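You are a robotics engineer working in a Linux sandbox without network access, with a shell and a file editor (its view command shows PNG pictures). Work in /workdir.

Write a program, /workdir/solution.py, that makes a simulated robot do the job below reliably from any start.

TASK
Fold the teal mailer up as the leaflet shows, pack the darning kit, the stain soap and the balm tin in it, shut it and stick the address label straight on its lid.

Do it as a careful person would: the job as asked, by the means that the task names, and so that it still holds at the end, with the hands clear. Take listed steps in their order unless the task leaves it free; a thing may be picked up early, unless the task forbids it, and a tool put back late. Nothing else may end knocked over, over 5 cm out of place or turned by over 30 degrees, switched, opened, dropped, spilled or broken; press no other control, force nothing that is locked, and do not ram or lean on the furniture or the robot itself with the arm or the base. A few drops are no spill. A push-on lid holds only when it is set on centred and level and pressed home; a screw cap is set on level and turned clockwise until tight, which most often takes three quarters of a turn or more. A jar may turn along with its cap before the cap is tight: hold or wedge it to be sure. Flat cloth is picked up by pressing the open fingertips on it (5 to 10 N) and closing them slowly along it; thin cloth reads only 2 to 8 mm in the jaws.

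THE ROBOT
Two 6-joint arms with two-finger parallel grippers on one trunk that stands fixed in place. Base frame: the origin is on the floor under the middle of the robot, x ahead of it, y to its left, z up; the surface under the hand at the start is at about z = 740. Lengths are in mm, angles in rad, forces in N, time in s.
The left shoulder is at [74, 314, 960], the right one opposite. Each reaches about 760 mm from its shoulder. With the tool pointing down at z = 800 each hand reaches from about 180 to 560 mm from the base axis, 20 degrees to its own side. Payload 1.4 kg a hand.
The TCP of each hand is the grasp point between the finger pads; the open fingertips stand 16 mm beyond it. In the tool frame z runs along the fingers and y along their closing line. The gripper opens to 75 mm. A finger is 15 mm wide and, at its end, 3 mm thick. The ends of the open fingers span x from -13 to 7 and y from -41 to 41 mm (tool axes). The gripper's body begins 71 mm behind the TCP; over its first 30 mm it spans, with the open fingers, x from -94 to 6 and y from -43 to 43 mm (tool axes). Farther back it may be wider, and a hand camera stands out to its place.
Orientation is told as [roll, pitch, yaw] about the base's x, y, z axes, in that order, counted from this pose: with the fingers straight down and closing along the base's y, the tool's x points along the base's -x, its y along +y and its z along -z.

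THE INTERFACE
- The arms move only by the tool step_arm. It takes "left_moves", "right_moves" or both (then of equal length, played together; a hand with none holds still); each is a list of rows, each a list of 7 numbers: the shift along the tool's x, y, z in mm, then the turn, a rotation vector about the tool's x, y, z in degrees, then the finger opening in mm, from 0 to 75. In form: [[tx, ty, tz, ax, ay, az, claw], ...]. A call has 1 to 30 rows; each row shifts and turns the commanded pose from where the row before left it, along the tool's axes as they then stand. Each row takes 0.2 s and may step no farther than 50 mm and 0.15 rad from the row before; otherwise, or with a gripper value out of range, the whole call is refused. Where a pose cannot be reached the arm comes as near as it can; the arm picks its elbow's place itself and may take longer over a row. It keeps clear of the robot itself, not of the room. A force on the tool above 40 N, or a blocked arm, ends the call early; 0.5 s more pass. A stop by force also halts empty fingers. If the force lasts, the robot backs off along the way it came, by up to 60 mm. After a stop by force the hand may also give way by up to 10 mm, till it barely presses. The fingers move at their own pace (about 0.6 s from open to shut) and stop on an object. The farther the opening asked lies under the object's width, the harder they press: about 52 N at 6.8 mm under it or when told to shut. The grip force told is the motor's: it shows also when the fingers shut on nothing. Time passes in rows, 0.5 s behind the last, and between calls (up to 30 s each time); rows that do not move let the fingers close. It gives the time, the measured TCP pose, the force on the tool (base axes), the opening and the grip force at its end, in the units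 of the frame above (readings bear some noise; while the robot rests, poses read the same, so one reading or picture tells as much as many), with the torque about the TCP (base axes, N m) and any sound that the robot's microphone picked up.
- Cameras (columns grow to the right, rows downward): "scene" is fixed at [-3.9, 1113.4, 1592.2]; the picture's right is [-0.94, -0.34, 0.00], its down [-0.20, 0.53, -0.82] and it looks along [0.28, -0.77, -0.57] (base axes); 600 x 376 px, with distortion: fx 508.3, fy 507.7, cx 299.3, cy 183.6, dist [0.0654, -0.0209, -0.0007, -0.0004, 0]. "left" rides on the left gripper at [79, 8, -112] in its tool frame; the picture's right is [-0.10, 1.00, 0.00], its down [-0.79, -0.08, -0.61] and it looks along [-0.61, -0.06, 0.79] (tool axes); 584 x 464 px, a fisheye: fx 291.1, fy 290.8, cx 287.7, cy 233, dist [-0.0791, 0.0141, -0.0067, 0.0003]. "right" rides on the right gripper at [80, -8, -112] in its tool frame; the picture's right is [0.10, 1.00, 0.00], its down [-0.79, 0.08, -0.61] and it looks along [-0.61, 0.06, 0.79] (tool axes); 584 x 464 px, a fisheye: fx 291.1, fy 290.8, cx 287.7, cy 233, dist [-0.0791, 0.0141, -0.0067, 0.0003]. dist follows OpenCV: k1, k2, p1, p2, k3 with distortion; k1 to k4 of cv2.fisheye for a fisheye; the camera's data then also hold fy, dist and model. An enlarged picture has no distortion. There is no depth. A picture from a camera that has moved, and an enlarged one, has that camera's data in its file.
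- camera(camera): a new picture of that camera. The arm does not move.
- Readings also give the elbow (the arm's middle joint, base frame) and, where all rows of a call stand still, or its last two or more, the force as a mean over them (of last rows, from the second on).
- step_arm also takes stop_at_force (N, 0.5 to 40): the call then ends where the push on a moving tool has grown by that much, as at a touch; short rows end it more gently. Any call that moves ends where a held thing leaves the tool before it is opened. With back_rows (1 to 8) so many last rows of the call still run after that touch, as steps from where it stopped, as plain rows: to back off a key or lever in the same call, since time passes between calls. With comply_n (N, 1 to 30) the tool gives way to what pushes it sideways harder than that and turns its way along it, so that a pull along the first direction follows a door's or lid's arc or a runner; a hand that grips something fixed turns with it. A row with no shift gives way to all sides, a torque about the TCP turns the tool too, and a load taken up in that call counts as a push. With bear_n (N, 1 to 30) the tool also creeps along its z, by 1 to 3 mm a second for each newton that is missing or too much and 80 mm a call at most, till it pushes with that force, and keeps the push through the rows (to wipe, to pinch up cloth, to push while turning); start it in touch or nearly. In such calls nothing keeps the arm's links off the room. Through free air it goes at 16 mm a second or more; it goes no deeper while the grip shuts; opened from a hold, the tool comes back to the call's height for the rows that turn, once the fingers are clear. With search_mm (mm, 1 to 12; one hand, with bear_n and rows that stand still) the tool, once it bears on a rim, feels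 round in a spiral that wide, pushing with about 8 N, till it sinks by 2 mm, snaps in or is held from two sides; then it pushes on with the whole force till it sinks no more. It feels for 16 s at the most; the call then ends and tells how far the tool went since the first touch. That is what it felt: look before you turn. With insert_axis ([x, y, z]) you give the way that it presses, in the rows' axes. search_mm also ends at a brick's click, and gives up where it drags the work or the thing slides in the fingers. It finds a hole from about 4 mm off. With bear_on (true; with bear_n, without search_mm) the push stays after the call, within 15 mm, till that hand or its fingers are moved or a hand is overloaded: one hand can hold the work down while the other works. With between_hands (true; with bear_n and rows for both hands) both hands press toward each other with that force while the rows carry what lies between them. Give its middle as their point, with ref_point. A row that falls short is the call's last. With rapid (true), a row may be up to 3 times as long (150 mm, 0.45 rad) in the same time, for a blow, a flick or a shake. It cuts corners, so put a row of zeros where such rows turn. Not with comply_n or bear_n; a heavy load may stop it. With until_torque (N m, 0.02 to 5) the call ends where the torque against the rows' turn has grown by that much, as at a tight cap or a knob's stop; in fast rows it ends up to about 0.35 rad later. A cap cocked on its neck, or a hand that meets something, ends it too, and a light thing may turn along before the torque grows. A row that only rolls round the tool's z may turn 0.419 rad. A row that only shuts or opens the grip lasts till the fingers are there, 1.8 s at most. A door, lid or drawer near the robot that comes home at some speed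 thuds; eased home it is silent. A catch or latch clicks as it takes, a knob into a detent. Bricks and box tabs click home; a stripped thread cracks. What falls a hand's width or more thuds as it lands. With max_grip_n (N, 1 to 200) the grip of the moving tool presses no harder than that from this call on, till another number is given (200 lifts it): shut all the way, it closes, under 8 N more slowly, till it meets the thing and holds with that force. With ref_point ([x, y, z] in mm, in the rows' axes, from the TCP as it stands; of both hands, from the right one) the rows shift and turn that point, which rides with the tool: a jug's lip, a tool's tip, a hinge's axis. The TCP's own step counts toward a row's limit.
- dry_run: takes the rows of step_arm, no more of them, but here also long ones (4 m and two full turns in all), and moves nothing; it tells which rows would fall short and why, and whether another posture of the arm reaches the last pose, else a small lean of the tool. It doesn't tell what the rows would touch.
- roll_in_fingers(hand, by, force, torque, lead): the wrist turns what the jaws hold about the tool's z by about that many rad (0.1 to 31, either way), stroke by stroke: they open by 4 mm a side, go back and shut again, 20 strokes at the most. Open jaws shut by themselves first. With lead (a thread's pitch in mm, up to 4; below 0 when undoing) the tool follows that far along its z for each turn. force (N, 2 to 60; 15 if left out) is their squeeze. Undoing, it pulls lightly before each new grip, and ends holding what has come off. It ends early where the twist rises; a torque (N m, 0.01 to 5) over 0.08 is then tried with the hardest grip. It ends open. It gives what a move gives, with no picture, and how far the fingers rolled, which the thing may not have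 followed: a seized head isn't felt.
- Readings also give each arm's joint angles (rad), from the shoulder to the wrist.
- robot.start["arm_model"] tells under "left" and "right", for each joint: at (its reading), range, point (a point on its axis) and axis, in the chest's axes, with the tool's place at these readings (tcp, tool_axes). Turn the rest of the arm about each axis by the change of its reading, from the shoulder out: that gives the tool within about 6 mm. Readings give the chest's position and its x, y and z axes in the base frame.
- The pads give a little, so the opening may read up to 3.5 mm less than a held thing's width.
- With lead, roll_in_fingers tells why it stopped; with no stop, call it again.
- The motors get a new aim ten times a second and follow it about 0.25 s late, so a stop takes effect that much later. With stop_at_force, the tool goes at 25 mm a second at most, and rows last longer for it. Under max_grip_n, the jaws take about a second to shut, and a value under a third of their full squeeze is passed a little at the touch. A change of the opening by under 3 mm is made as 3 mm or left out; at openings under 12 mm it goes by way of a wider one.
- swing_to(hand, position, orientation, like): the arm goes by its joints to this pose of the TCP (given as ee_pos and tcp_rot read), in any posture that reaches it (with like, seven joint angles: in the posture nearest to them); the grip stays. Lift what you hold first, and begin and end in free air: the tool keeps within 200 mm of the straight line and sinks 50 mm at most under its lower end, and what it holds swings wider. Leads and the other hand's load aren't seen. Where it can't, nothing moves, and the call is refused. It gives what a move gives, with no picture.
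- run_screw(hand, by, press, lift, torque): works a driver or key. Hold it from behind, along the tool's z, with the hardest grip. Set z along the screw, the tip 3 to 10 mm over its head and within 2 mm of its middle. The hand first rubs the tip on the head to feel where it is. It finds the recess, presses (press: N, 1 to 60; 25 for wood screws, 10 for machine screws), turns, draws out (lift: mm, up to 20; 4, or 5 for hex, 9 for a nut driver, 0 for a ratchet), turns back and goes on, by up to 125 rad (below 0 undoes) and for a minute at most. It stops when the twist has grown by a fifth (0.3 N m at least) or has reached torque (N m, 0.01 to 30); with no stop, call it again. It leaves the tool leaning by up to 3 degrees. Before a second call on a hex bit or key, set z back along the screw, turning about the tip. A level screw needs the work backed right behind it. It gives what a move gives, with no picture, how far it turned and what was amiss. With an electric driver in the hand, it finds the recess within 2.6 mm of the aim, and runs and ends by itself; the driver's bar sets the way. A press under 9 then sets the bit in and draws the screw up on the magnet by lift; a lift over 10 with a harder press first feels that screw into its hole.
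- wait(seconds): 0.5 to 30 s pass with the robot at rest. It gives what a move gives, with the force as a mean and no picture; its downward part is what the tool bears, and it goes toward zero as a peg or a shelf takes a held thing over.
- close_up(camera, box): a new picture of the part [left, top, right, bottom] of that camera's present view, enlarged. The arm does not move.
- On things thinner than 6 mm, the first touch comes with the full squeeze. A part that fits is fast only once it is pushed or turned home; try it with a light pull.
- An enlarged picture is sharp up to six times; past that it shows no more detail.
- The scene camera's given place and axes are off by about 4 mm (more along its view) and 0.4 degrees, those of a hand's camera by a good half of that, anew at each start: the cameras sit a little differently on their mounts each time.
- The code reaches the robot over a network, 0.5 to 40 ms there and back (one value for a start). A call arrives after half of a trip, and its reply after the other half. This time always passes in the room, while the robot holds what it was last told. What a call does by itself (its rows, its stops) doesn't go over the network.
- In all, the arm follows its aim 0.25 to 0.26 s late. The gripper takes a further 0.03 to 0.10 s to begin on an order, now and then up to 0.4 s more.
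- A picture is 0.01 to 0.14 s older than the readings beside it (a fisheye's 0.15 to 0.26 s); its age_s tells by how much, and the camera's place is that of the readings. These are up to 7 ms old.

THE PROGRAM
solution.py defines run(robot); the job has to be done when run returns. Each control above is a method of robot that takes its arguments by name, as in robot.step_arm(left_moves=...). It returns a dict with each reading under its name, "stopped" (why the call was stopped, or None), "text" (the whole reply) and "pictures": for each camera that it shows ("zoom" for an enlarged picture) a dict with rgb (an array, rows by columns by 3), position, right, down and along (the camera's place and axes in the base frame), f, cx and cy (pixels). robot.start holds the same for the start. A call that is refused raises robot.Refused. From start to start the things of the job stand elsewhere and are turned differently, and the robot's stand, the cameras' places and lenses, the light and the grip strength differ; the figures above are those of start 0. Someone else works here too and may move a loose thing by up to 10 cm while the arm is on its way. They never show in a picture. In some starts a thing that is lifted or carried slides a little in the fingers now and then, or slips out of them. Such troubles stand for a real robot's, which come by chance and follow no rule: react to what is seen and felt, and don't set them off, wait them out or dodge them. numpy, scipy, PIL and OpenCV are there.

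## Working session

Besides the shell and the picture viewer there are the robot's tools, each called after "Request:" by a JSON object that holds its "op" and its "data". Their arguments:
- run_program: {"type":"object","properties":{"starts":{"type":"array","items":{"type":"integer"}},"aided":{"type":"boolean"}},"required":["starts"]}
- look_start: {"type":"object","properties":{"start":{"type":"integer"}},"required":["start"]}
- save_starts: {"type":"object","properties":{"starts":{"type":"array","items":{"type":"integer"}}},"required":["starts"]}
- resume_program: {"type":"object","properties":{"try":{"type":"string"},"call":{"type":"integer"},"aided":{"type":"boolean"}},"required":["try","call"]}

Start 0 reads:
time_s: 0.0
left_ee_pos: [215.3, 509.8, 1000.9]
left_tcp_rot: [0.013, 0.001, 0.002]
left_wrist_force: [0.2, 0.0, -0.1]
left_moment: [-0.02, 0.01, 0.0]
left_gripper_width: 75.0
left_grasp_force: 0.1
left_joint angles: [-0.806, 0.059, 0.0, 1.681, 1.395, 1.581, -0.805]
left_elbow: [85.1, 326.1, 1224.0]
right_ee_pos: [268.1, -53.2, 955.0]
right_tcp_rot: [-0.002, -0.003, 0.004]
right_wrist_force: [0.5, 0.5, 0.6]
right_moment: [0.02, -0.01, 0.02]
right_gripper_width: 75.0
right_grasp_force: 0.0
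right_joint angles: [0.777, 0.312, 0.0, 1.562, 1.265, 1.574, 0.773]
right_elbow: [131.9, -228.9, 1211.1]
chest position: [0.0, 0.0, 960.0]
chest axes: [[1.0, 0.0, 0.0], [0.0, 1.0, 0.0], [0.0, 0.0, 1.0]]
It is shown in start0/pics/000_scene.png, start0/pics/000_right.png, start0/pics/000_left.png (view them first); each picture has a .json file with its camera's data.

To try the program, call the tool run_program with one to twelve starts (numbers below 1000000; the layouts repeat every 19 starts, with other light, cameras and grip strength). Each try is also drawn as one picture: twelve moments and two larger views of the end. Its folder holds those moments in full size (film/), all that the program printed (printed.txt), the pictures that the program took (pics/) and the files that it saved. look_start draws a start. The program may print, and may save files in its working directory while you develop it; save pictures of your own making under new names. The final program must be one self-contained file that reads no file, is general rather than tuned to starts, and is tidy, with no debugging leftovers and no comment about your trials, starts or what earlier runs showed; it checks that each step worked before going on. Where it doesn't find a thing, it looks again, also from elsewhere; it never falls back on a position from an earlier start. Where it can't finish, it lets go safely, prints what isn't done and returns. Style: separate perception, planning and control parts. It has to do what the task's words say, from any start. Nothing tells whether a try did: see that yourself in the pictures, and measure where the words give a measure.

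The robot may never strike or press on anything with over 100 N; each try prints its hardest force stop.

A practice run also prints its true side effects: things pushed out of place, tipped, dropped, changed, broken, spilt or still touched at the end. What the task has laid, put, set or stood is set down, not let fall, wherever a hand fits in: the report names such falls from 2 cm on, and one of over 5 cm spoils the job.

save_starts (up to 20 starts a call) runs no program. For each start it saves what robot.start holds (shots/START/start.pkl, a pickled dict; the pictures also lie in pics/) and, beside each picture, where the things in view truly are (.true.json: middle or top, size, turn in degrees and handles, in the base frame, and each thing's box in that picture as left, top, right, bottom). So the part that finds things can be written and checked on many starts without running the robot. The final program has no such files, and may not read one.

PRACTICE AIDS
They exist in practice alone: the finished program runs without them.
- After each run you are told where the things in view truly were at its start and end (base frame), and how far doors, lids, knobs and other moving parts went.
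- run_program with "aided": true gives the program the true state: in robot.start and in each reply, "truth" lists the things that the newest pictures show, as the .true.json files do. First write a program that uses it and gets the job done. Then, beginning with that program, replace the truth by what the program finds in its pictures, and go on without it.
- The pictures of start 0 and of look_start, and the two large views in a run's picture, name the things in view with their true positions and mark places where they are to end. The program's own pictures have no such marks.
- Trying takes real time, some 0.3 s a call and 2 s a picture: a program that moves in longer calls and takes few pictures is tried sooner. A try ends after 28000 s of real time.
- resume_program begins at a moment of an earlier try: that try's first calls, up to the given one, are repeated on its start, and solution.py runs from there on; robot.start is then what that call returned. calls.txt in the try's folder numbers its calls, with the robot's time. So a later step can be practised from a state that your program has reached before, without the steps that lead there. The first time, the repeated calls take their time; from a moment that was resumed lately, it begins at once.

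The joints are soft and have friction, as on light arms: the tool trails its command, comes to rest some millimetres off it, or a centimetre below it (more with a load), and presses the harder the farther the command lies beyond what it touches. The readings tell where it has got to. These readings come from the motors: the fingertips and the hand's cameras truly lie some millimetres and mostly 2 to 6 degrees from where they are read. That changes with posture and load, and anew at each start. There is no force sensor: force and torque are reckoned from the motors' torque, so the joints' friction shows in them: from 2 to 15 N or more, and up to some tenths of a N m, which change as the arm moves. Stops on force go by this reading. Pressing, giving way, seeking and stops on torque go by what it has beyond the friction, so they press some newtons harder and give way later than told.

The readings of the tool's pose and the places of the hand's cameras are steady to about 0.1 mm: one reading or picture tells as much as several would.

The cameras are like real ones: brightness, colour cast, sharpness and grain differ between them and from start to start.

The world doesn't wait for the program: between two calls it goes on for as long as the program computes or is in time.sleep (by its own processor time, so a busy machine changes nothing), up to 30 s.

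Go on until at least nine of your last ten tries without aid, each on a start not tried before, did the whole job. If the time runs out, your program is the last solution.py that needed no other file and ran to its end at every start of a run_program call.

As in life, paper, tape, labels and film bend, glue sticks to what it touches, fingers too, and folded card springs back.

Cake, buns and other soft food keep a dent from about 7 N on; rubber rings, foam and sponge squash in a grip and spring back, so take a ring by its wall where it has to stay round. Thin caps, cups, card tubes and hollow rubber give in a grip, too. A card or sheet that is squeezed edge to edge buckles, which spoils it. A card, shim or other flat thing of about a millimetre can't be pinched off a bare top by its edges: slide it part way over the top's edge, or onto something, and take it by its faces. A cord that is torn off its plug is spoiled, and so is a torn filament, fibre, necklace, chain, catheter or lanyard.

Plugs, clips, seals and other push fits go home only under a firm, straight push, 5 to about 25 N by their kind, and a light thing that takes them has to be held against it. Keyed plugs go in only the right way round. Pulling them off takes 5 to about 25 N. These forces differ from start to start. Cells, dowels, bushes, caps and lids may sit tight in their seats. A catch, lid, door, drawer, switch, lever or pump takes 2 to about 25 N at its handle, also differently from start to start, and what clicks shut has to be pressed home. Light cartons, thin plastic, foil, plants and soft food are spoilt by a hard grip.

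```bash
cd /workdir; ls -laR . | head -50; cat start0/pics/*.json | head -200; nproc; free -g; python3 -V
```

```text
.:
total 16
drwxr-xr-x  4 agent agent 4096 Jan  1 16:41 .
drwxr-xr-x 22 root  root  4096 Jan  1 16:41 ..
drwxr-xr-x  2 agent agent 4096 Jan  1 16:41 pics
drwxr-xr-x  3 agent agent 4096 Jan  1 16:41 start0

./pics:
total 8
drwxr-xr-x 2 agent agent 4096 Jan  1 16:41 .
drwxr-xr-x 4 agent agent 4096 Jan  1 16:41 ..

./start0:
total 12
drwxr-xr-x 3 agent agent 4096 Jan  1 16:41 .
drwxr-xr-x 4 agent agent 4096 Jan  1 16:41 ..
drwxr-xr-x 2 agent agent 4096 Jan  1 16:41 pics

./start0/pics:
total 1084
drwxr-xr-x 2 agent agent   4096 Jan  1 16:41 .
drwxr-xr-x 3 agent agent   4096 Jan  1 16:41 ..
-rw-r--r-- 1 agent agent    273 Jan  1  1970 000_left.json
-rw-r--r-- 1 agent agent 371547 Jan  1  1970 000_left.png
-rw-r--r-- 1 agent agent    273 Jan  1  1970 000_right.json
-rw-r--r-- 1 agent agent 351096 Jan  1  1970 000_right.png
-rw-r--r-- 1 agent agent    275 Jan  1  1970 000_scene.json
-rw-r--r-- 1 agent agent 361605 Jan  1  1970 000_scene.png
{"position": [135.2, 517.3, 1112.5], "right": [0.0969, 0.9952, 0.0134], "down": [0.7888, -0.085, 0.6088], "along": [0.6071, -0.0484, -0.7932], "f": 291.1, "cx": 287.7, "cy": 233.0, "fy": 290.8, "dist": [-0.0791, 0.0141, -0.0067, 0.0003], "model": "fisheye", "age_s": 0.212}{"position": [187.5, -60.9, 1067.1], "right": [-0.1013, 0.9948, -0.0008], "down": [0.7849, 0.0804, 0.6144], "along": [0.6113, 0.0615, -0.789], "f": 291.1, "cx": 287.7, "cy": 233.0, "fy": 290.8, "dist": [-0.0791, 0.0141, -0.0067, 0.0003], "model": "fisheye", "age_s": 0.232}{"position": [-3.9, 1113.4, 1592.2], "right": [-0.9386, -0.345, 0.0], "down": [-0.1965, 0.5345, -0.822], "along": [0.2836, -0.7715, -0.5694], "f": 508.3, "cx": 299.3, "cy": 183.6, "fy": 507.7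, "dist": [0.0654, -0.0209, -0.0007, -0.0004, 0], "model": "radial", "age_s": 0.036}2
               total        used        free      shared  buff/cache   available
Mem:               3           0           3           0           0           3
Swap:              0           0           0
Python 3.13.15
```

View /workdir/start0/pics/000_scene.png

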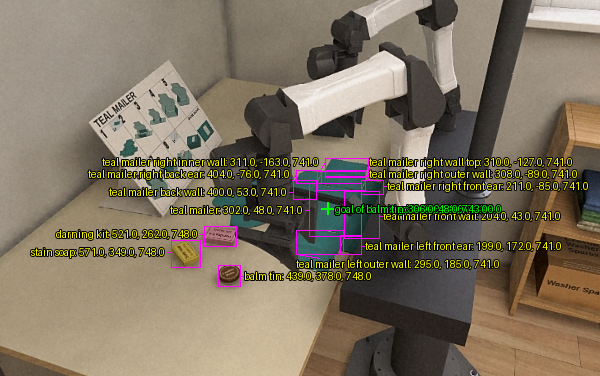

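View /workdir/start0/pics/000_right.png

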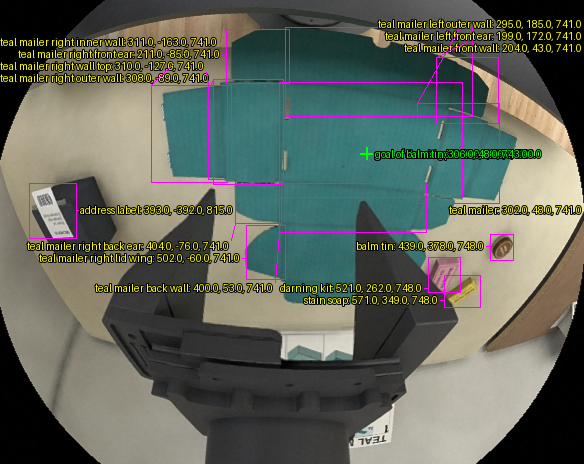

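View /workdir/start0/pics/000_left.png

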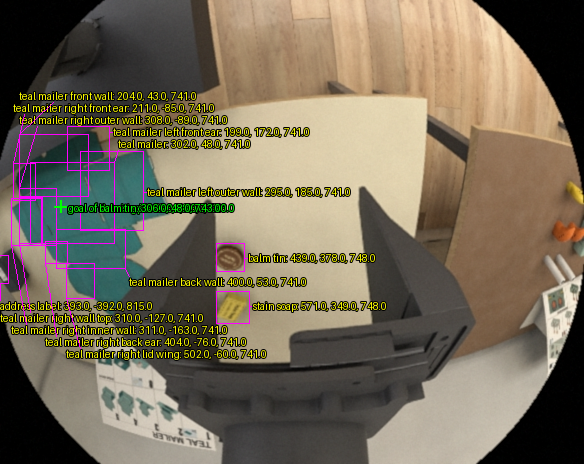

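Request:
{"op": "save_starts", "data": {"starts": [0,1,2,3,4,5,6,7,8,9,10,11,12,13,14,15,16,17,18]}}

```text
shots/0: start.pkl, pics/000_scene.true.json, pics/000_right.true.json, pics/000_left.true.json
shots/1: start.pkl, pics/000_scene.true.json, pics/000_right.true.json, pics/000_left.true.json
shots/2: start.pkl, pics/000_scene.true.json, pics/000_right.true.json, pics/000_left.true.json
shots/3: start.pkl, pics/000_scene.true.json, pics/000_right.true.json, pics/000_left.true.json
shots/4: start.pkl, pics/000_scene.true.json, pics/000_right.true.json, pics/000_left.true.json
shots/5: start.pkl, pics/000_scene.true.json, pics/000_right.true.json, pics/000_left.true.json
shots/6: start.pkl, pics/000_scene.true.json, pics/000_right.true.json, pics/000_left.true.json
shots/7: start.pkl, pics/000_scene.true.json, pics/000_right.true.json, pics/000_left.true.json
shots/8: start.pkl, pics/000_scene.true.json, pics/000_right.true.json, pics/000_left.true.json
shots/9: start.pkl, pics/000_scene.true.json, pics/000_right.true.json, pics/000_left.true.json
shots/10: start.pkl, pics/000_scene.true.json, pics/000_right.true.json, pics/000_left.true.json
shots/11: start.pkl, pics/000_scene.true.json, pics/000_right.true.json, pics/000_left.true.json
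shots/12: start.pkl, pics/000_scene.true.json, pics/000_right.true.json, pics/000_left.true.json
shots/13: start.pkl, pics/000_scene.true.json, pics/000_right.true.json, pics/000_left.true.json
shots/14: start.pkl, pics/000_scene.true.json, pics/000_right.true.json, pics/000_left.true.json
shots/15: start.pkl, pics/000_scene.true.json, pics/000_right.true.json, pics/000_left.true.json
shots/16: start.pkl, pics/000_scene.true.json, pics/000_right.true.json, pics/000_left.true.json
shots/17: start.pkl, pics/000_scene.true.json, pics/000_right.true.json, pics/000_left.true.json
shots/18: start.pkl, pics/000_scene.true.json, pics/000_right.true.json, pics/000_left.true.json
```

```bash
cd /workdir; ls -R shots/0; cat shots/0/pics/000_right.true.json; echo; cat shots/0/pics/000_scene.true.json; echo; python3 -c "
import pickle
s=pickle.load(open('shots/0/start.pkl','rb'))
for k,v in s.items():
    if k!='pictures': print(k,':',v)
for k,v in s['pictures'].items(): print(k,{a:(b if a!='rgb' else b.shape) for a,b in v.items()})
"; pip list 2>/dev/null
```

```text
shots/0:
pics
start.pkl

shots/0/pics:
000_left.json
000_left.png
000_left.true.json
000_right.json
000_right.png
000_right.true.json
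000_scene.json
000_scene.png
000_scene.true.json
{"time_s": 0.0, "things": [{"name": "teal mailer", "centre": [302.0, 48.0, 741.0], "size": [206.0, 128.0, 3.0], "yaw": -87.0, "tilt": 0, "foot_top_z": [740.0, 743.0], "box": [279, 82, 462, 197]}, {"name": "darning kit", "centre": [521.0, 262.0, 748.0], "size": [75.0, 48.0, 17.0], "yaw": 8.0, "tilt": 0, "foot_top_z": [740.0, 757.0], "box": [428, 257, 460, 292]}, {"name": "teal mailer inside", "top": [306.0, 48.0, 743.0], "size": [162.0, 101.0], "yaw": -87.0}, {"name": "stain soap", "centre": [571.0, 349.0, 748.0], "size": [70.0, 40.0, 17.0], "yaw": -33.0, "tilt": 0, "foot_top_z": [740.0, 757.0], "box": [444, 275, 480, 307]}, {"name": "balm tin", "centre": [439.0, 378.0, 748.0], "size": [50.0, 50.0, 17.0], "yaw": -126.0, "tilt": 0, "foot_top_z": [740.0, 757.0], "box": [490, 234, 513, 260]}, {"name": "address label", "centre": [393.0, -392.0, 815.0], "size": [60.0, 90.0, 0.0], "yaw": -81.0, "tilt": 0, "foot_top_z": [814.0, 816.0], "box": [29, 183, 76, 238]}, {"name": "teal mailer right outer wall", "centre": [308.0, -89.0, 741.0], "moves": "turns", "axis": [-1.0, -0.05, 0.0], "pivot": [306.0, -55.0, 741.0], "now": 0.0, "shut_open": [90.0, 0.0], "box": [213, 79, 283, 184]}, {"name": "teal mailer right front ear", "centre": [211.0, -85.0, 741.0], "handles": [[216.0, -108.0, 741.0]], "moves": "turns", "axis": [-1.0, -0.05, 0.0], "pivot": [208.0, -56.0, 741.0], "now": -0.0, "shut_open": [90.0, 0.0], "box": [226, 29, 289, 83]}, {"name": "teal mailer right wall top", "centre": [310.0, -127.0, 741.0], "moves": "turns", "axis": [-1.0, -0.05, 0.0], "pivot": [310.0, -123.0, 741.0], "now": 0.0, "shut_open": [90.0, 0.0], "box": [208, 85, 231, 179]}, {"name": "teal mailer front wall", "centre": [204.0, 43.0, 741.0], "moves": "turns", "axis":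 [-0.05, 1.0, 0.0], "pivot": [238.0, 45.0, 741.0], "now": 0.0, "shut_open": [90.0, 0.0], "box": [285, 27, 472, 116]}, {"name": "teal mailer right inner wall", "centre": [311.0, -163.0, 741.0], "handles": [[313.0, -189.0, 741.0]], "moves": "turns", "axis": [-1.0, -0.05, 0.0], "pivot": [310.0, -130.0, 741.0], "now": 0.0, "shut_open": [90.0, 0.0], "box": [151, 85, 227, 182]}, {"name": "teal mailer right back ear", "centre": [404.0, -76.0, 741.0], "handles": [[401.0, -99.0, 741.0]], "moves": "turns", "axis": [-1.0, -0.05, 0.0], "pivot": [405.0, -47.0, 741.0], "now": 0.0, "shut_open": [90.0, 0.0], "box": [235, 181, 281, 223]}, {"name": "teal mailer back wall", "centre": [400.0, 53.0, 741.0], "moves": "turns", "axis": [0.05, -1.0, 0.0], "pivot": [366.0, 51.0, 741.0], "now": -0.0, "shut_open": [90.0, 0.0], "box": [279, 183, 426, 232]}, {"name": "teal mailer left front ear", "centre": [199.0, 172.0, 741.0], "handles": [[202.0, 195.0, 741.0]], "moves": "turns", "axis": [1.0, 0.05, 0.0], "pivot": [198.0, 143.0, 741.0], "now": -0.0, "shut_open": [90.0, 0.0], "box": [436, 57, 498, 123]}, {"name": "teal mailer left outer wall", "centre": [295.0, 185.0, 741.0], "moves": "turns", "axis": [1.0, 0.05, 0.0], "pivot": [297.0, 151.0, 741.0], "now": 0.0, "shut_open": [90.0, 0.0], "box": [417, 103, 499, 203]}, {"name": "teal mailer right lid wing", "centre": [502.0, -60.0, 741.0], "handles": [[516.0, -85.0, 741.0]], "moves": "turns", "axis": [-1.0, -0.05, 0.0], "pivot": [498.0, -35.0, 741.0], "now": 0.0, "shut_open": [90.0, 0.0], "box": [246, 225, 285, 279]}]}
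{"time_s": 0.0, "things": [{"name": "teal mailer", "centre": [302.0, 48.0, 741.0], "size": [206.0, 128.0, 3.0], "yaw": -87.0, "tilt": 0, "foot_top_z": [740.0, 743.0], "box": [309, 183, 361, 236]}, {"name": "darning kit", "centre": [521.0, 262.0, 748.0], "size": [75.0, 48.0, 17.0], "yaw": 8.0, "tilt": 0, "foot_top_z": [740.0, 757.0], "box": [204, 226, 236, 246]}, {"name": "teal mailer inside", "top": [306.0, 48.0, 743.0], "size": [162.0, 101.0], "yaw": -87.0}, {"name": "stain soap", "centre": [571.0, 349.0, 748.0], "size": [70.0, 40.0, 17.0], "yaw": -33.0, "tilt": 0, "foot_top_z": [740.0, 757.0], "box": [171, 240, 200, 267]}, {"name": "balm tin", "centre": [439.0, 378.0, 748.0], "size": [50.0, 50.0, 17.0], "yaw": -126.0, "tilt": 0, "foot_top_z": [740.0, 757.0], "box": [218, 265, 240, 286]}, {"name": "address label", "centre": [393.0, -392.0, 815.0], "size": [60.0, 90.0, 0.0], "yaw": -81.0, "tilt": 0, "foot_top_z": [814.0, 816.0]}, {"name": "teal mailer right outer wall", "centre": [308.0, -89.0, 741.0], "moves": "turns", "axis": [-1.0, -0.05, 0.0], "pivot": [306.0, -55.0, 741.0], "now": 0.0, "shut_open": [90.0, 0.0], "box": [317, 171, 365, 190]}, {"name": "teal mailer right front ear", "centre": [211.0, -85.0, 741.0], "handles": [[216.0, -108.0, 741.0]], "moves": "turns", "axis": [-1.0, -0.05, 0.0], "pivot": [208.0, -56.0, 741.0], "now": -0.0, "shut_open": [90.0, 0.0], "box": [361, 180, 383, 194]}, {"name": "teal mailer right wall top", "centre": [310.0, -127.0, 741.0], "moves": "turns", "axis": [-1.0, -0.05, 0.0], "pivot": [310.0, -123.0, 741.0], "now": 0.0, "shut_open": [90.0, 0.0], "box": [325, 170, 365, 177]}, {"name": "teal mailer front wall", "centre": [204.0, 43.0, 741.0], "moves": "turns", "axis": [-0.05, 1.0, 0.0], "pivot": [238.0, 45.0, 741.0], "now": 0.0, "shut_open":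 [90.0, 0.0], "box": [344, 191, 379, 238]}, {"name": "teal mailer right inner wall", "centre": [311.0, -163.0, 741.0], "handles": [[313.0, -189.0, 741.0]], "moves": "turns", "axis": [-1.0, -0.05, 0.0], "pivot": [310.0, -130.0, 741.0], "now": 0.0, "shut_open": [90.0, 0.0], "box": [325, 158, 368, 176]}, {"name": "teal mailer right back ear", "centre": [404.0, -76.0, 741.0], "handles": [[401.0, -99.0, 741.0]], "moves": "turns", "axis": [-1.0, -0.05, 0.0], "pivot": [405.0, -47.0, 741.0], "now": 0.0, "shut_open": [90.0, 0.0], "box": [296, 170, 321, 183]}, {"name": "teal mailer back wall", "centre": [400.0, 53.0, 741.0], "moves": "turns", "axis": [0.05, -1.0, 0.0], "pivot": [366.0, 51.0, 741.0], "now": -0.0, "shut_open": [90.0, 0.0], "box": [293, 180, 316, 199]}, {"name": "teal mailer left front ear", "centre": [199.0, 172.0, 741.0], "handles": [[202.0, 195.0, 741.0]], "moves": "turns", "axis": [1.0, 0.05, 0.0], "pivot": [198.0, 143.0, 741.0], "now": -0.0, "shut_open": [90.0, 0.0], "box": [340, 235, 361, 254]}, {"name": "teal mailer left outer wall", "centre": [295.0, 185.0, 741.0], "moves": "turns", "axis": [1.0, 0.05, 0.0], "pivot": [297.0, 151.0, 741.0], "now": 0.0, "shut_open": [90.0, 0.0], "box": [296, 230, 343, 254]}, {"name": "teal mailer right lid wing", "centre": [502.0, -60.0, 741.0], "handles": [[516.0, -85.0, 741.0]], "moves": "turns", "axis": [-1.0, -0.05, 0.0], "pivot": [498.0, -35.0, 741.0], "now": 0.0, "shut_open": [90.0, 0.0]}]}
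stopped : None
text : time_s: 0.0
left_ee_pos: [215.3, 509.8, 1000.9]
left_tcp_rot: [0.013, 0.001, 0.002]
left_wrist_force: [0.2, 0.0, -0.1]
left_moment: [-0.02, 0.01, 0.0]
left_gripper_width: 75.0
left_grasp_force: 0.1
left_joint angles: [-0.806, 0.059, 0.0, 1.681, 1.395, 1.581, -0.805]
left_elbow: [85.1, 326.1, 1224.0]
right_ee_pos: [268.1, -53.2, 955.0]
right_tcp_rot: [-0.002, -0.003, 0.004]
right_wrist_force: [0.5, 0.5, 0.6]
right_moment: [0.02, -0.01, 0.02]
right_gripper_width: 75.0
right_grasp_force: 0.0
right_joint angles: [0.777, 0.312, 0.0, 1.562, 1.265, 1.574, 0.773]
right_elbow: [131.9, -228.9, 1211.1]
chest position: [0.0, 0.0, 960.0]
chest axes: [[1.0, 0.0, 0.0], [0.0, 1.0, 0.0], [0.0, 0.0, 1.0]]
time_s : 0.0
left_ee_pos : [215.3, 509.8, 1000.9]
left_tcp_rot : [0.013, 0.001, 0.002]
left_wrist_force : [0.2, 0.0, -0.1]
left_moment : [-0.02, 0.01, 0.0]
left_gripper_width : 75.0
left_grasp_force : 0.1
left_joint angles : [-0.806, 0.059, 0.0, 1.681, 1.395, 1.581, -0.805]
left_elbow : [85.1, 326.1, 1224.0]
right_ee_pos : [268.1, -53.2, 955.0]
right_tcp_rot : [-0.002, -0.003, 0.004]
right_wrist_force : [0.5, 0.5, 0.6]
right_moment : [0.02, -0.01, 0.02]
right_gripper_width : 75.0
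right_grasp_force : 0.0
right_joint angles : [0.777, 0.312, 0.0, 1.562, 1.265, 1.574, 0.773]
right_elbow : [131.9, -228.9, 1211.1]
chest position : [0.0, 0.0, 960.0]
chest axes : [[1.0, 0.0, 0.0], [0.0, 1.0, 0.0], [0.0, 0.0, 1.0]]
arm_model : {'left': {'at': [-0.80582, 0.06004, 0.0, 1.68023, 1.39365, 1.58127, -0.8046], 'range': [[-2.58309, 3.01942], [-1.53589, 2.05949], [0.0, 0.0], [0.03491, 3.05433], [-1.53589, 1.53589], [0.03491, 3.10669], [-2.05949, 2.05949]], 'point': [[60.0, 300.0, -40.9], [73.9, 314.4, 0.0], [73.9, 314.4, 0.0], [84.8, 325.8, 263.5], [259.1, 507.3, 281.3], [286.8, 536.3, 207.6], [259.4, 508.2, 172.0]], 'axis': [[0.0, 0.0, -1.0], [-0.7214, 0.6926, 0.0], [0.0, 0.0, 0.0], [-0.7214, 0.6926, 0.0], [-0.7214, 0.6926, 0.0], [0.6925, 0.7213, 0.0076], [0.0023, -0.0127, 0.9999]], 'slides': [False, False, False, False, False, False, False], 'tcp': [215.1, 509.8, 41.1], 'tool_axes': [[-1.0, -0.0013, 0.0023], [-0.0012, 0.9999, 0.0127], [-0.0023, 0.0127, -0.9999]]}, 'right': {'at': [0.77737, 0.31189, 0.0, 1.56207, 1.26624, 1.57464, 0.77301], 'range': [[-2.58309, 3.01942], [-1.53589, 2.05949], [0.0, 0.0], [0.03491, 3.05433], [-1.53589, 1.53589], [0.03491, 3.10669], [-2.05949, 2.05949]], 'point': [[60.0, -300.0, -40.9], [74.2, -286.0, 0.0], [74.2, -286.0, 0.0], [132.0, -229.1, 251.3], [311.4, -52.6, 235.4], [339.7, -24.8, 161.5], [311.7, -52.6, 126.1]], 'axis': [[0.0, 0.0, 1.0], [-0.7014, 0.7128, 0.0], [0.0, 0.0, 0.0], [-0.7014, 0.7128, 0.0], [-0.7014, 0.7128, 0.0], [-0.7128, -0.7014, -0.0015], [0.0037, -0.0017, -1.0]], 'slides': [False, False, False, False, False, False, False], 'tcp': [268.2, -53.0, -5.1], 'tool_axes': [[-1.0, -0.0042, -0.0037], [-0.0042, 1.0, -0.0017], [0.0037, -0.0017, -1.0]]}}
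scene {'position': array([  -3.9, 1113.4, 1592.2]), 'right': array([-0.9386, -0.345 ,  0.    ]), 'down': array([-0.1965,  0.5345, -0.822 ]), 'along': array([ 0.2836, -0.7715, -0.5694]), 'f': 508.3, 'cx': 299.3, 'cy': 183.6, 'fy': 507.7, 'dist': array([ 0.0654, -0.0209, -0.0007, -0.0004,  0.    ]), 'model': 'radial', 'age_s': 0.036, 'rgb': (376, 600, 3)}
right {'position': array([ 187.5,  -60.9, 1067.1]), 'right': array([-1.013e-01,  9.948e-01, -8.000e-04]), 'down': array([0.7849, 0.0804, 0.6144]), 'along': array([ 0.6113,  0.0615, -0.789 ]), 'f': 291.1, 'cx': 287.7, 'cy': 233.0, 'fy': 290.8, 'dist': array([-0.0791,  0.0141, -0.0067,  0.0003]), 'model': 'fisheye', 'age_s': 0.232, 'rgb': (464, 584, 3)}
left {'position': array([ 135.2,  517.3, 1112.5]), 'right': array([0.0969, 0.9952, 0.0134]), 'down': array([ 0.7888, -0.085 ,  0.6088]), 'along': array([ 0.6071, -0.0484, -0.7932]), 'f': 291.1, 'cx': 287.7, 'cy': 233.0, 'fy': 290.8, 'dist': array([-0.0791,  0.0141, -0.0067,  0.0003]), 'model': 'fisheye', 'age_s': 0.212, 'rgb': (464, 584, 3)}
```

```bash
cd /workdir; mkdir -p v; python3 -c "
import pickle,numpy as np,cv2,json
ims=[];
for i in range(19):
    s=pickle.load(open(f'shots/{i}/start.pkl','rb'))
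    im=s['pictures']['scene']['rgb'][:,:,::-1].copy()
    cv2.putText(im,str(i),(10,30),0,1,(0,0,255),2)
    ims.append(im)
    print(i,s['left_ee_pos'],s['right_ee_pos'],s['pictures']['scene']['position'],s['chest position'])
    seen={}
    for c in ['scene','left','right']:
        for t in json.load(open(f'shots/{i}/pics/000_{c}.true.json'))['things']:
            seen[t['name']]=t
    for n,t in seen.items():
        if 'moves' not in t: print('    ',n,t.get('centre',t.get('top')),t['size'],t['yaw'],t.get('foot_top_z'))
ims.append(ims[0]*0)
for k in range(2):
  sub=ims[k*12:k*12+12]
  while len(sub)%3: sub.append(ims[-1])
  cv2.imwrite(f'v/scenes{k}.png',np.vstack([np.hstack(sub[j:j+3]) for j in range(0,len(sub),3)]))
"; pip list 2>/dev/null; python3 -c "import cv2,scipy,numpy;print(cv2.__version__,scipy.__version__,numpy.__version__)"; python3 -c "import matplotlib"; python3 -c "import mujoco"
```

```text
0 [215.3, 509.8, 1000.9] [268.1, -53.2, 955.0] [  -3.9 1113.4 1592.2] [0.0, 0.0, 960.0]
     teal mailer [302.0, 48.0, 741.0] [206.0, 128.0, 3.0] -87.0 [740.0, 743.0]
     darning kit [521.0, 262.0, 748.0] [75.0, 48.0, 17.0] 8.0 [740.0, 757.0]
     teal mailer inside [306.0, 48.0, 743.0] [162.0, 101.0] -87.0 None
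     stain soap [571.0, 349.0, 748.0] [70.0, 40.0, 17.0] -33.0 [740.0, 757.0]
     balm tin [439.0, 378.0, 748.0] [50.0, 50.0, 17.0] -126.0 [740.0, 757.0]
     address label [393.0, -392.0, 815.0] [60.0, 90.0, 0.0] -81.0 [814.0, 816.0]
1 [312.6, 240.5, 1018.4] [272.3, -0.3, 984.6] [-117.7  861.6 1755.3] [-0.1, 0.0, 960.0]
     teal mailer [378.0, 95.0, 741.0] [206.0, 128.0, 3.0] -81.0 [740.0, 743.0]
     darning kit [455.0, 364.0, 748.0] [75.0, 48.0, 17.0] -66.0 [740.0, 757.0]
     teal mailer inside [382.0, 96.0, 743.0] [162.0, 101.0] -81.0 None
     stain soap [536.0, 467.0, 748.0] [70.0, 40.0, 17.0] 139.0 [740.0, 757.0]
     balm tin [682.0, 312.0, 748.0] [50.0, 50.0, 17.0] -135.0 [740.0, 757.0]
     address label [549.0, -341.0, 815.0] [60.0, 90.0, 0.0] -128.0 [814.0, 816.0]
2 [297.1, 151.3, 1015.7] [319.9, -93.4, 955.3] [-133.4  899.5 1659.1] [0.2, 0.0, 960.0]
     teal mailer [359.0, -86.0, 741.0] [206.0, 128.0, 3.0] -110.0 [740.0, 743.0]
     darning kit [420.0, 381.0, 748.0] [75.0, 48.0, 17.0] 124.0 [740.0, 757.0]
     teal mailer inside [363.0, -87.0, 743.0] [162.0, 101.0] -110.0 None
     stain soap [612.0, 243.0, 748.0] [70.0, 40.0, 17.0] 100.0 [740.0, 757.0]
     balm tin [288.0, 271.0, 748.0] [50.0, 50.0, 17.0] 31.0 [740.0, 757.0]
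     address label [436.0, -468.0, 815.0] [60.0, 90.0, 0.0] -112.0 [814.0, 816.0]
3 [316.8, 235.2, 1014.2] [263.9, -66.4, 1011.8] [ 210.6 -615.8 1600.7] [-0.1, -0.0, 959.9]
     teal mailer [234.0, -29.0, 741.0] [206.0, 128.0, 3.0] -102.0 [740.0, 743.0]
     darning kit [418.0, 192.0, 748.0] [75.0, 48.0, 17.0] -132.0 [740.0, 757.0]
     teal mailer inside [238.0, -30.0, 743.0] [162.0, 101.0] -102.0 None
     stain soap [255.0, 275.0, 748.0] [70.0, 40.0, 17.0] -137.0 [740.0, 757.0]
     balm tin [379.0, 354.0, 748.0] [50.0, 50.0, 17.0] 83.0 [740.0, 757.0]
     address label [465.0, -410.0, 815.0] [60.0, 90.0, 0.0] -82.0 [814.0, 816.0]
4 [325.0, 299.0, 1002.4] [273.1, -9.5, 954.4] [ 342.3 1107.9 1694.3] [-0.1, -0.0, 960.0]
     teal mailer [416.0, 38.0, 741.0] [206.0, 128.0, 3.0] -67.0 [740.0, 743.0]
     darning kit [591.0, 381.0, 748.0] [75.0, 48.0, 17.0] -79.0 [740.0, 757.0]
     teal mailer inside [420.0, 40.0, 743.0] [162.0, 101.0] -67.0 None
     stain soap [446.0, 438.0, 748.0] [70.0, 40.0, 17.0] -119.0 [740.0, 757.0]
     balm tin [291.0, 355.0, 748.0] [50.0, 50.0, 17.0] 161.0 [740.0, 757.0]
     address label [555.0, -268.0, 815.0] [60.0, 90.0, 0.0] -75.0 [814.0, 816.0]
5 [346.0, 189.1, 955.3] [263.4, -68.1, 997.5] [  53.5 -114.1 2174.4] [-0.1, 0.1, 960.2]
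     teal mailer [240.0, -27.0, 741.0] [206.0, 128.0, 3.0] -94.0 [740.0, 743.0]
     darning kit [262.0, 427.0, 748.0] [75.0, 48.0, 17.0] 163.0 [740.0, 757.0]
     teal mailer inside [244.0, -27.0, 743.0] [162.0, 101.0] -94.0 None
     stain soap [458.0, 244.0, 748.0] [70.0, 40.0, 17.0] 19.0 [740.0, 757.0]
     balm tin [577.0, 145.0, 748.0] [50.0, 50.0, 17.0] -99.0 [740.0, 757.0]
     address label [425.0, -346.0, 815.0] [60.0, 90.0, 0.0] -104.0 [814.0, 816.0]
6 [375.0, 308.8, 955.1] [293.3, -409.9, 952.5] [ 342.9 -622.  1671.3] [-0.1, 0.0, 960.0]
     teal mailer [407.0, 39.0, 741.0] [206.0, 128.0, 3.0] -109.0 [740.0, 743.0]
     darning kit [587.0, 355.0, 748.0] [75.0, 48.0, 17.0] -155.0 [740.0, 757.0]
     teal mailer inside [411.0, 38.0, 743.0] [162.0, 101.0] -109.0 None
     stain soap [350.0, 295.0, 748.0] [70.0, 40.0, 17.0] 171.0 [740.0, 757.0]
     balm tin [472.0, 412.0, 748.0] [50.0, 50.0, 17.0] 39.0 [740.0, 757.0]
     address label [462.0, -426.0, 815.0] [60.0, 90.0, 0.0] -117.0 [814.0, 816.0]
     label feeder [496.0, -443.0, 777.0] [120.0, 118.0, 75.0] -117.0 [740.0, 815.0]
7 [316.8, 236.4, 1021.8] [265.3, -57.8, 955.2] [ 346.6  955.9 1755.8] [-0.3, 0.0, 959.9]
     teal mailer [406.0, 30.0, 741.0] [206.0, 128.0, 3.0] -70.0 [740.0, 743.0]
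     darning kit [538.0, 412.0, 748.0] [75.0, 48.0, 17.0] -142.0 [740.0, 757.0]
     teal mailer inside [409.0, 32.0, 743.0] [162.0, 101.0] -70.0 None
     stain soap [440.0, 423.0, 748.0] [70.0, 40.0, 17.0] -103.0 [740.0, 757.0]
     balm tin [676.0, 329.0, 748.0] [50.0, 50.0, 17.0] 122.0 [740.0, 757.0]
     address label [544.0, -217.0, 815.0] [60.0, 90.0, 0.0] -110.0 [814.0, 816.0]
8 [322.9, 222.8, 1000.7] [267.2, -56.8, 955.3] [  82.3 1173.1 2077.9] [-0.0, -0.0, 960.2]
     teal mailer [375.0, 11.0, 741.0] [206.0, 128.0, 3.0] -107.0 [740.0, 743.0]
     darning kit [364.0, 318.0, 748.0] [75.0, 48.0, 17.0] -55.0 [740.0, 757.0]
     teal mailer inside [379.0, 10.0, 743.0] [162.0, 101.0] -107.0 None
     stain soap [547.0, 312.0, 748.0] [70.0, 40.0, 17.0] -142.0 [740.0, 757.0]
     balm tin [652.0, 316.0, 748.0] [50.0, 50.0, 17.0] 17.0 [740.0, 757.0]
     address label [439.0, -367.0, 815.0] [60.0, 90.0, 0.0] -68.0 [814.0, 816.0]
9 [297.5, 254.2, 977.0] [291.2, -414.0, 985.9] [ 135.5 -427.9 1689.3] [0.1, -0.1, 959.9]
     teal mailer [436.0, 37.0, 741.0] [206.0, 128.0, 3.0] -104.0 [740.0, 743.0]
     darning kit [434.0, 381.0, 748.0] [75.0, 48.0, 17.0] -53.0 [740.0, 757.0]
     teal mailer inside [440.0, 36.0, 743.0] [162.0, 101.0] -104.0 None
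     stain soap [655.0, 276.0, 748.0] [70.0, 40.0, 17.0] -172.0 [740.0, 757.0]
     balm tin [629.0, 367.0, 748.0] [50.0, 50.0, 17.0] 85.0 [740.0, 757.0]
     address label [432.0, -355.0, 815.0] [60.0, 90.0, 0.0] -90.0 [814.0, 816.0]
     label feeder [470.0, -354.0, 777.0] [120.0, 118.0, 75.0] -90.0 [740.0, 815.0]
10 [334.8, 212.1, 954.3] [316.7, -102.2, 955.5] [ 320.5 -599.  1635.9] [0.1, 0.1, 960.1]
     teal mailer [355.0, -101.0, 741.0] [206.0, 128.0, 3.0] -77.0 [740.0, 743.0]
     darning kit [457.0, 308.0, 748.0] [75.0, 48.0, 17.0] -3.0 [740.0, 757.0]
     teal mailer inside [359.0, -100.0, 743.0] [162.0, 101.0] -77.0 None
     stain soap [355.0, 352.0, 748.0] [70.0, 40.0, 17.0] -60.0 [740.0, 757.0]
     balm tin [520.0, 210.0, 748.0] [50.0, 50.0, 17.0] 162.0 [740.0, 757.0]
     address label [422.0, -401.0, 815.0] [60.0, 90.0, 0.0] -100.0 [814.0, 816.0]
11 [334.7, 210.9, 954.8] [311.6, -118.7, 976.5] [-197.1  958.3 1543.4] [-0.2, 0.0, 959.9]
     teal mailer [428.0, -69.0, 741.0] [206.0, 128.0, 3.0] -76.0 [740.0, 743.0]
     darning kit [644.0, 237.0, 748.0] [75.0, 48.0, 17.0] -69.0 [740.0, 757.0]
     teal mailer inside [432.0, -68.0, 743.0] [162.0, 101.0] -76.0 None
     stain soap [404.0, 330.0, 748.0] [70.0, 40.0, 17.0] 71.0 [740.0, 757.0]
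     balm tin [552.0, 347.0, 748.0] [50.0, 50.0, 17.0] -132.0 [740.0, 757.0]
     address label [348.0, -375.0, 815.0] [60.0, 90.0, 0.0] -108.0 [814.0, 816.0]
12 [253.9, 478.1, 954.9] [270.1, -449.0, 978.6] [ 157.9  478.  1711.5] [0.1, -0.1, 960.1]
     teal mailer [419.0, -77.0, 741.0] [206.0, 128.0, 3.0] -69.0 [740.0, 743.0]
     darning kit [585.0, 331.0, 748.0] [75.0, 48.0, 17.0] 175.0 [740.0, 757.0]
     teal mailer inside [423.0, -76.0, 743.0] [162.0, 101.0] -69.0 None
     stain soap [426.0, 310.0, 748.0] [70.0, 40.0, 17.0] -90.0 [740.0, 757.0]
     balm tin [607.0, 203.0, 748.0] [50.0, 50.0, 17.0] 22.0 [740.0, 757.0]
     address label [493.0, -417.0, 815.0] [60.0, 90.0, 0.0] -93.0 [814.0, 816.0]
     label feeder [531.0, -419.0, 777.0] [120.0, 118.0, 75.0] -93.0 [740.0, 815.0]
13 [327.7, 220.1, 989.9] [266.5, -60.6, 954.9] [  11.5 1007.8 1695.3] [-0.1, 0.1, 960.0]
     teal mailer [304.0, -39.0, 741.0] [206.0, 128.0, 3.0] -105.0 [740.0, 743.0]
     darning kit [235.0, 346.0, 748.0] [75.0, 48.0, 17.0] -147.0 [740.0, 757.0]
     teal mailer inside [308.0, -40.0, 743.0] [162.0, 101.0] -105.0 None
     stain soap [244.0, 216.0, 748.0] [70.0, 40.0, 17.0] 119.0 [740.0, 757.0]
     balm tin [462.0, 290.0, 748.0] [50.0, 50.0, 17.0] 47.0 [740.0, 757.0]
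     address label [476.0, -380.0, 815.0] [60.0, 90.0, 0.0] -122.0 [814.0, 816.0]
14 [354.6, 173.3, 954.9] [309.4, -124.1, 955.4] [ 205.9  706.4 1488.2] [0.1, 0.1, 960.0]
     teal mailer [366.0, -116.0, 741.0] [206.0, 128.0, 3.0] -62.0 [740.0, 743.0]
     darning kit [303.0, 264.0, 748.0] [75.0, 48.0, 17.0] -96.0 [740.0, 757.0]
     teal mailer inside [370.0, -115.0, 743.0] [162.0, 101.0] -62.0 None
     stain soap [410.0, 381.0, 748.0] [70.0, 40.0, 17.0] -126.0 [740.0, 757.0]
     balm tin [480.0, 233.0, 748.0] [50.0, 50.0, 17.0] 23.0 [740.0, 757.0]
     address label [358.0, -486.0, 815.0] [60.0, 90.0, 0.0] -115.0 [814.0, 816.0]
15 [306.2, 549.4, 955.9] [276.2, -442.8, 981.2] [  72.1 -467.7 1758.3] [-0.0, 0.1, 960.0]
     teal mailer [394.0, -38.0, 741.0] [206.0, 128.0, 3.0] -81.0 [740.0, 743.0]
     darning kit [384.0, 327.0, 748.0] [75.0, 48.0, 17.0] 134.0 [740.0, 757.0]
     teal mailer inside [398.0, -37.0, 743.0] [162.0, 101.0] -81.0 None
     stain soap [509.0, 183.0, 748.0] [70.0, 40.0, 17.0] -41.0 [740.0, 757.0]
     balm tin [555.0, 292.0, 748.0] [50.0, 50.0, 17.0] 54.0 [740.0, 757.0]
     address label [356.0, -415.0, 815.0] [60.0, 90.0, 0.0] -113.0 [814.0, 816.0]
     label feeder [391.0, -430.0, 777.0] [120.0, 118.0, 75.0] -113.0 [740.0, 815.0]
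16 [321.3, 437.2, 988.6] [271.6, 25.8, 954.3] [ -37.1 1929.  2202.5] [0.1, 0.2, 960.0]
     teal mailer [356.0, 133.0, 741.0] [206.0, 128.0, 3.0] -109.0 [740.0, 743.0]
     darning kit [411.0, 521.0, 748.0] [75.0, 48.0, 17.0] 152.0 [740.0, 757.0]
     teal mailer inside [359.0, 131.0, 743.0] [162.0, 101.0] -109.0 None
     stain soap [674.0, 274.0, 748.0] [70.0, 40.0, 17.0] 107.0 [740.0, 757.0]
     balm tin [299.0, 516.0, 748.0] [50.0, 50.0, 17.0] 19.0 [740.0, 757.0]
     address label [558.0, -208.0, 815.0] [60.0, 90.0, 0.0] -82.0 [814.0, 816.0]
17 [294.1, 263.1, 955.1] [271.4, -19.4, 955.6] [ 224.8 1078.8 1755.5] [-0.0, 0.0, 959.8]
     teal mailer [261.0, 33.0, 741.0] [206.0, 128.0, 3.0] -65.0 [740.0, 743.0]
     darning kit [353.0, 478.0, 748.0] [75.0, 48.0, 17.0] -140.0 [740.0, 757.0]
     teal mailer inside [265.0, 34.0, 743.0] [162.0, 101.0] -65.0 None
     stain soap [351.0, 321.0, 748.0] [70.0, 40.0, 17.0] 84.0 [740.0, 757.0]
     balm tin [426.0, 351.0, 748.0] [50.0, 50.0, 17.0] -6.0 [740.0, 757.0]
     address label [428.0, -316.0, 815.0] [60.0, 90.0, 0.0] -58.0 [814.0, 816.0]
18 [288.2, 265.7, 977.3] [266.0, -61.6, 978.3] [ 246.3  802.2 1434.1] [0.1, -0.1, 960.1]
     teal mailer [269.0, 0.0, 741.0] [206.0, 128.0, 3.0] -105.0 [740.0, 743.0]
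     darning kit [356.0, 402.0, 748.0] [75.0, 48.0, 17.0] 150.0 [740.0, 757.0]
     teal mailer inside [273.0, -1.0, 743.0] [162.0, 101.0] -105.0 None
     stain soap [291.0, 297.0, 748.0] [70.0, 40.0, 17.0] 157.0 [740.0, 757.0]
     balm tin [416.0, 283.0, 748.0] [50.0, 50.0, 17.0] 138.0 [740.0, 757.0]
     address label [296.0, -418.0, 815.0] [60.0, 90.0, 0.0] -76.0 [814.0, 816.0]
4.12.0 1.16.1 2.3.5Traceback (most recent call last):
  File "<string>", line 1, in <module>
    import matplotlib
ModuleNotFoundError: No module named 'matplotlib'
```

View /workdir/v/scenes0.png

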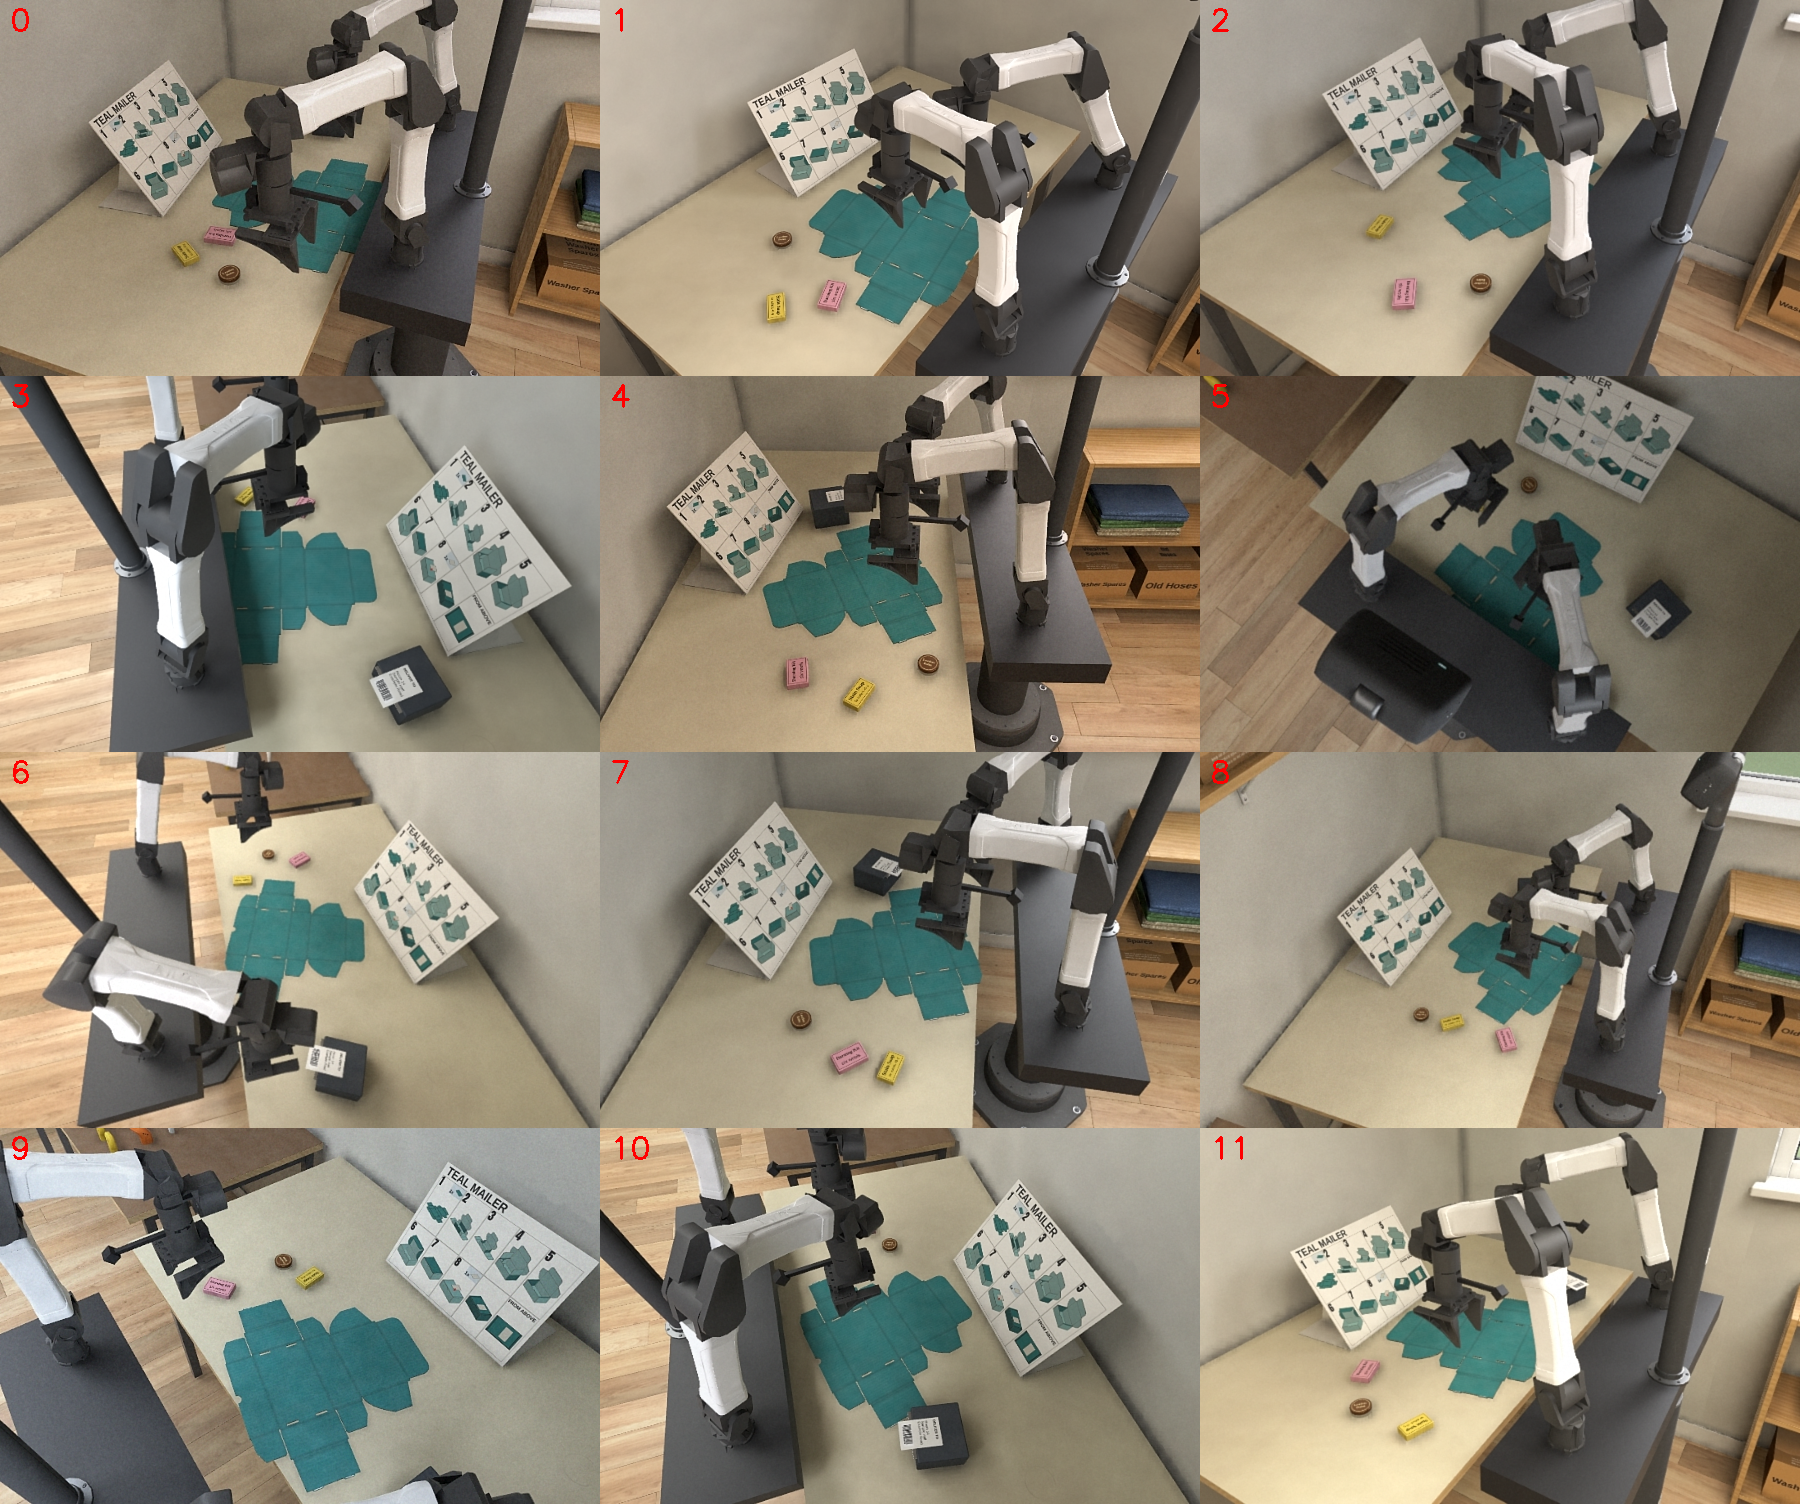

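```bash
cd /workdir; cat > solution.py <<'E'
import numpy as np
def run(robot):
    r=robot.close_up(camera='scene',box=[380,20,600,245])
    print(r['text']); print({k:(v if k!='rgb' else v.shape) for k,v in r['pictures']['zoom'].items()})
    for b in ([410,50,510,130],[470,80,570,160],[510,100,600,200],[385,90,475,170],[430,130,520,210],[465,150,555,240],[215,160,440,370],[190,110,340,185]):
        r=robot.close_up(camera='scene',box=b)
    r=robot.camera(camera='right')
    print(r['text'])
    r=robot.close_up(camera='right',box=[200,100,400,300])
    print([x for x in dir(robot) if not x.startswith('__')])
E
```

```text
(no output)
```

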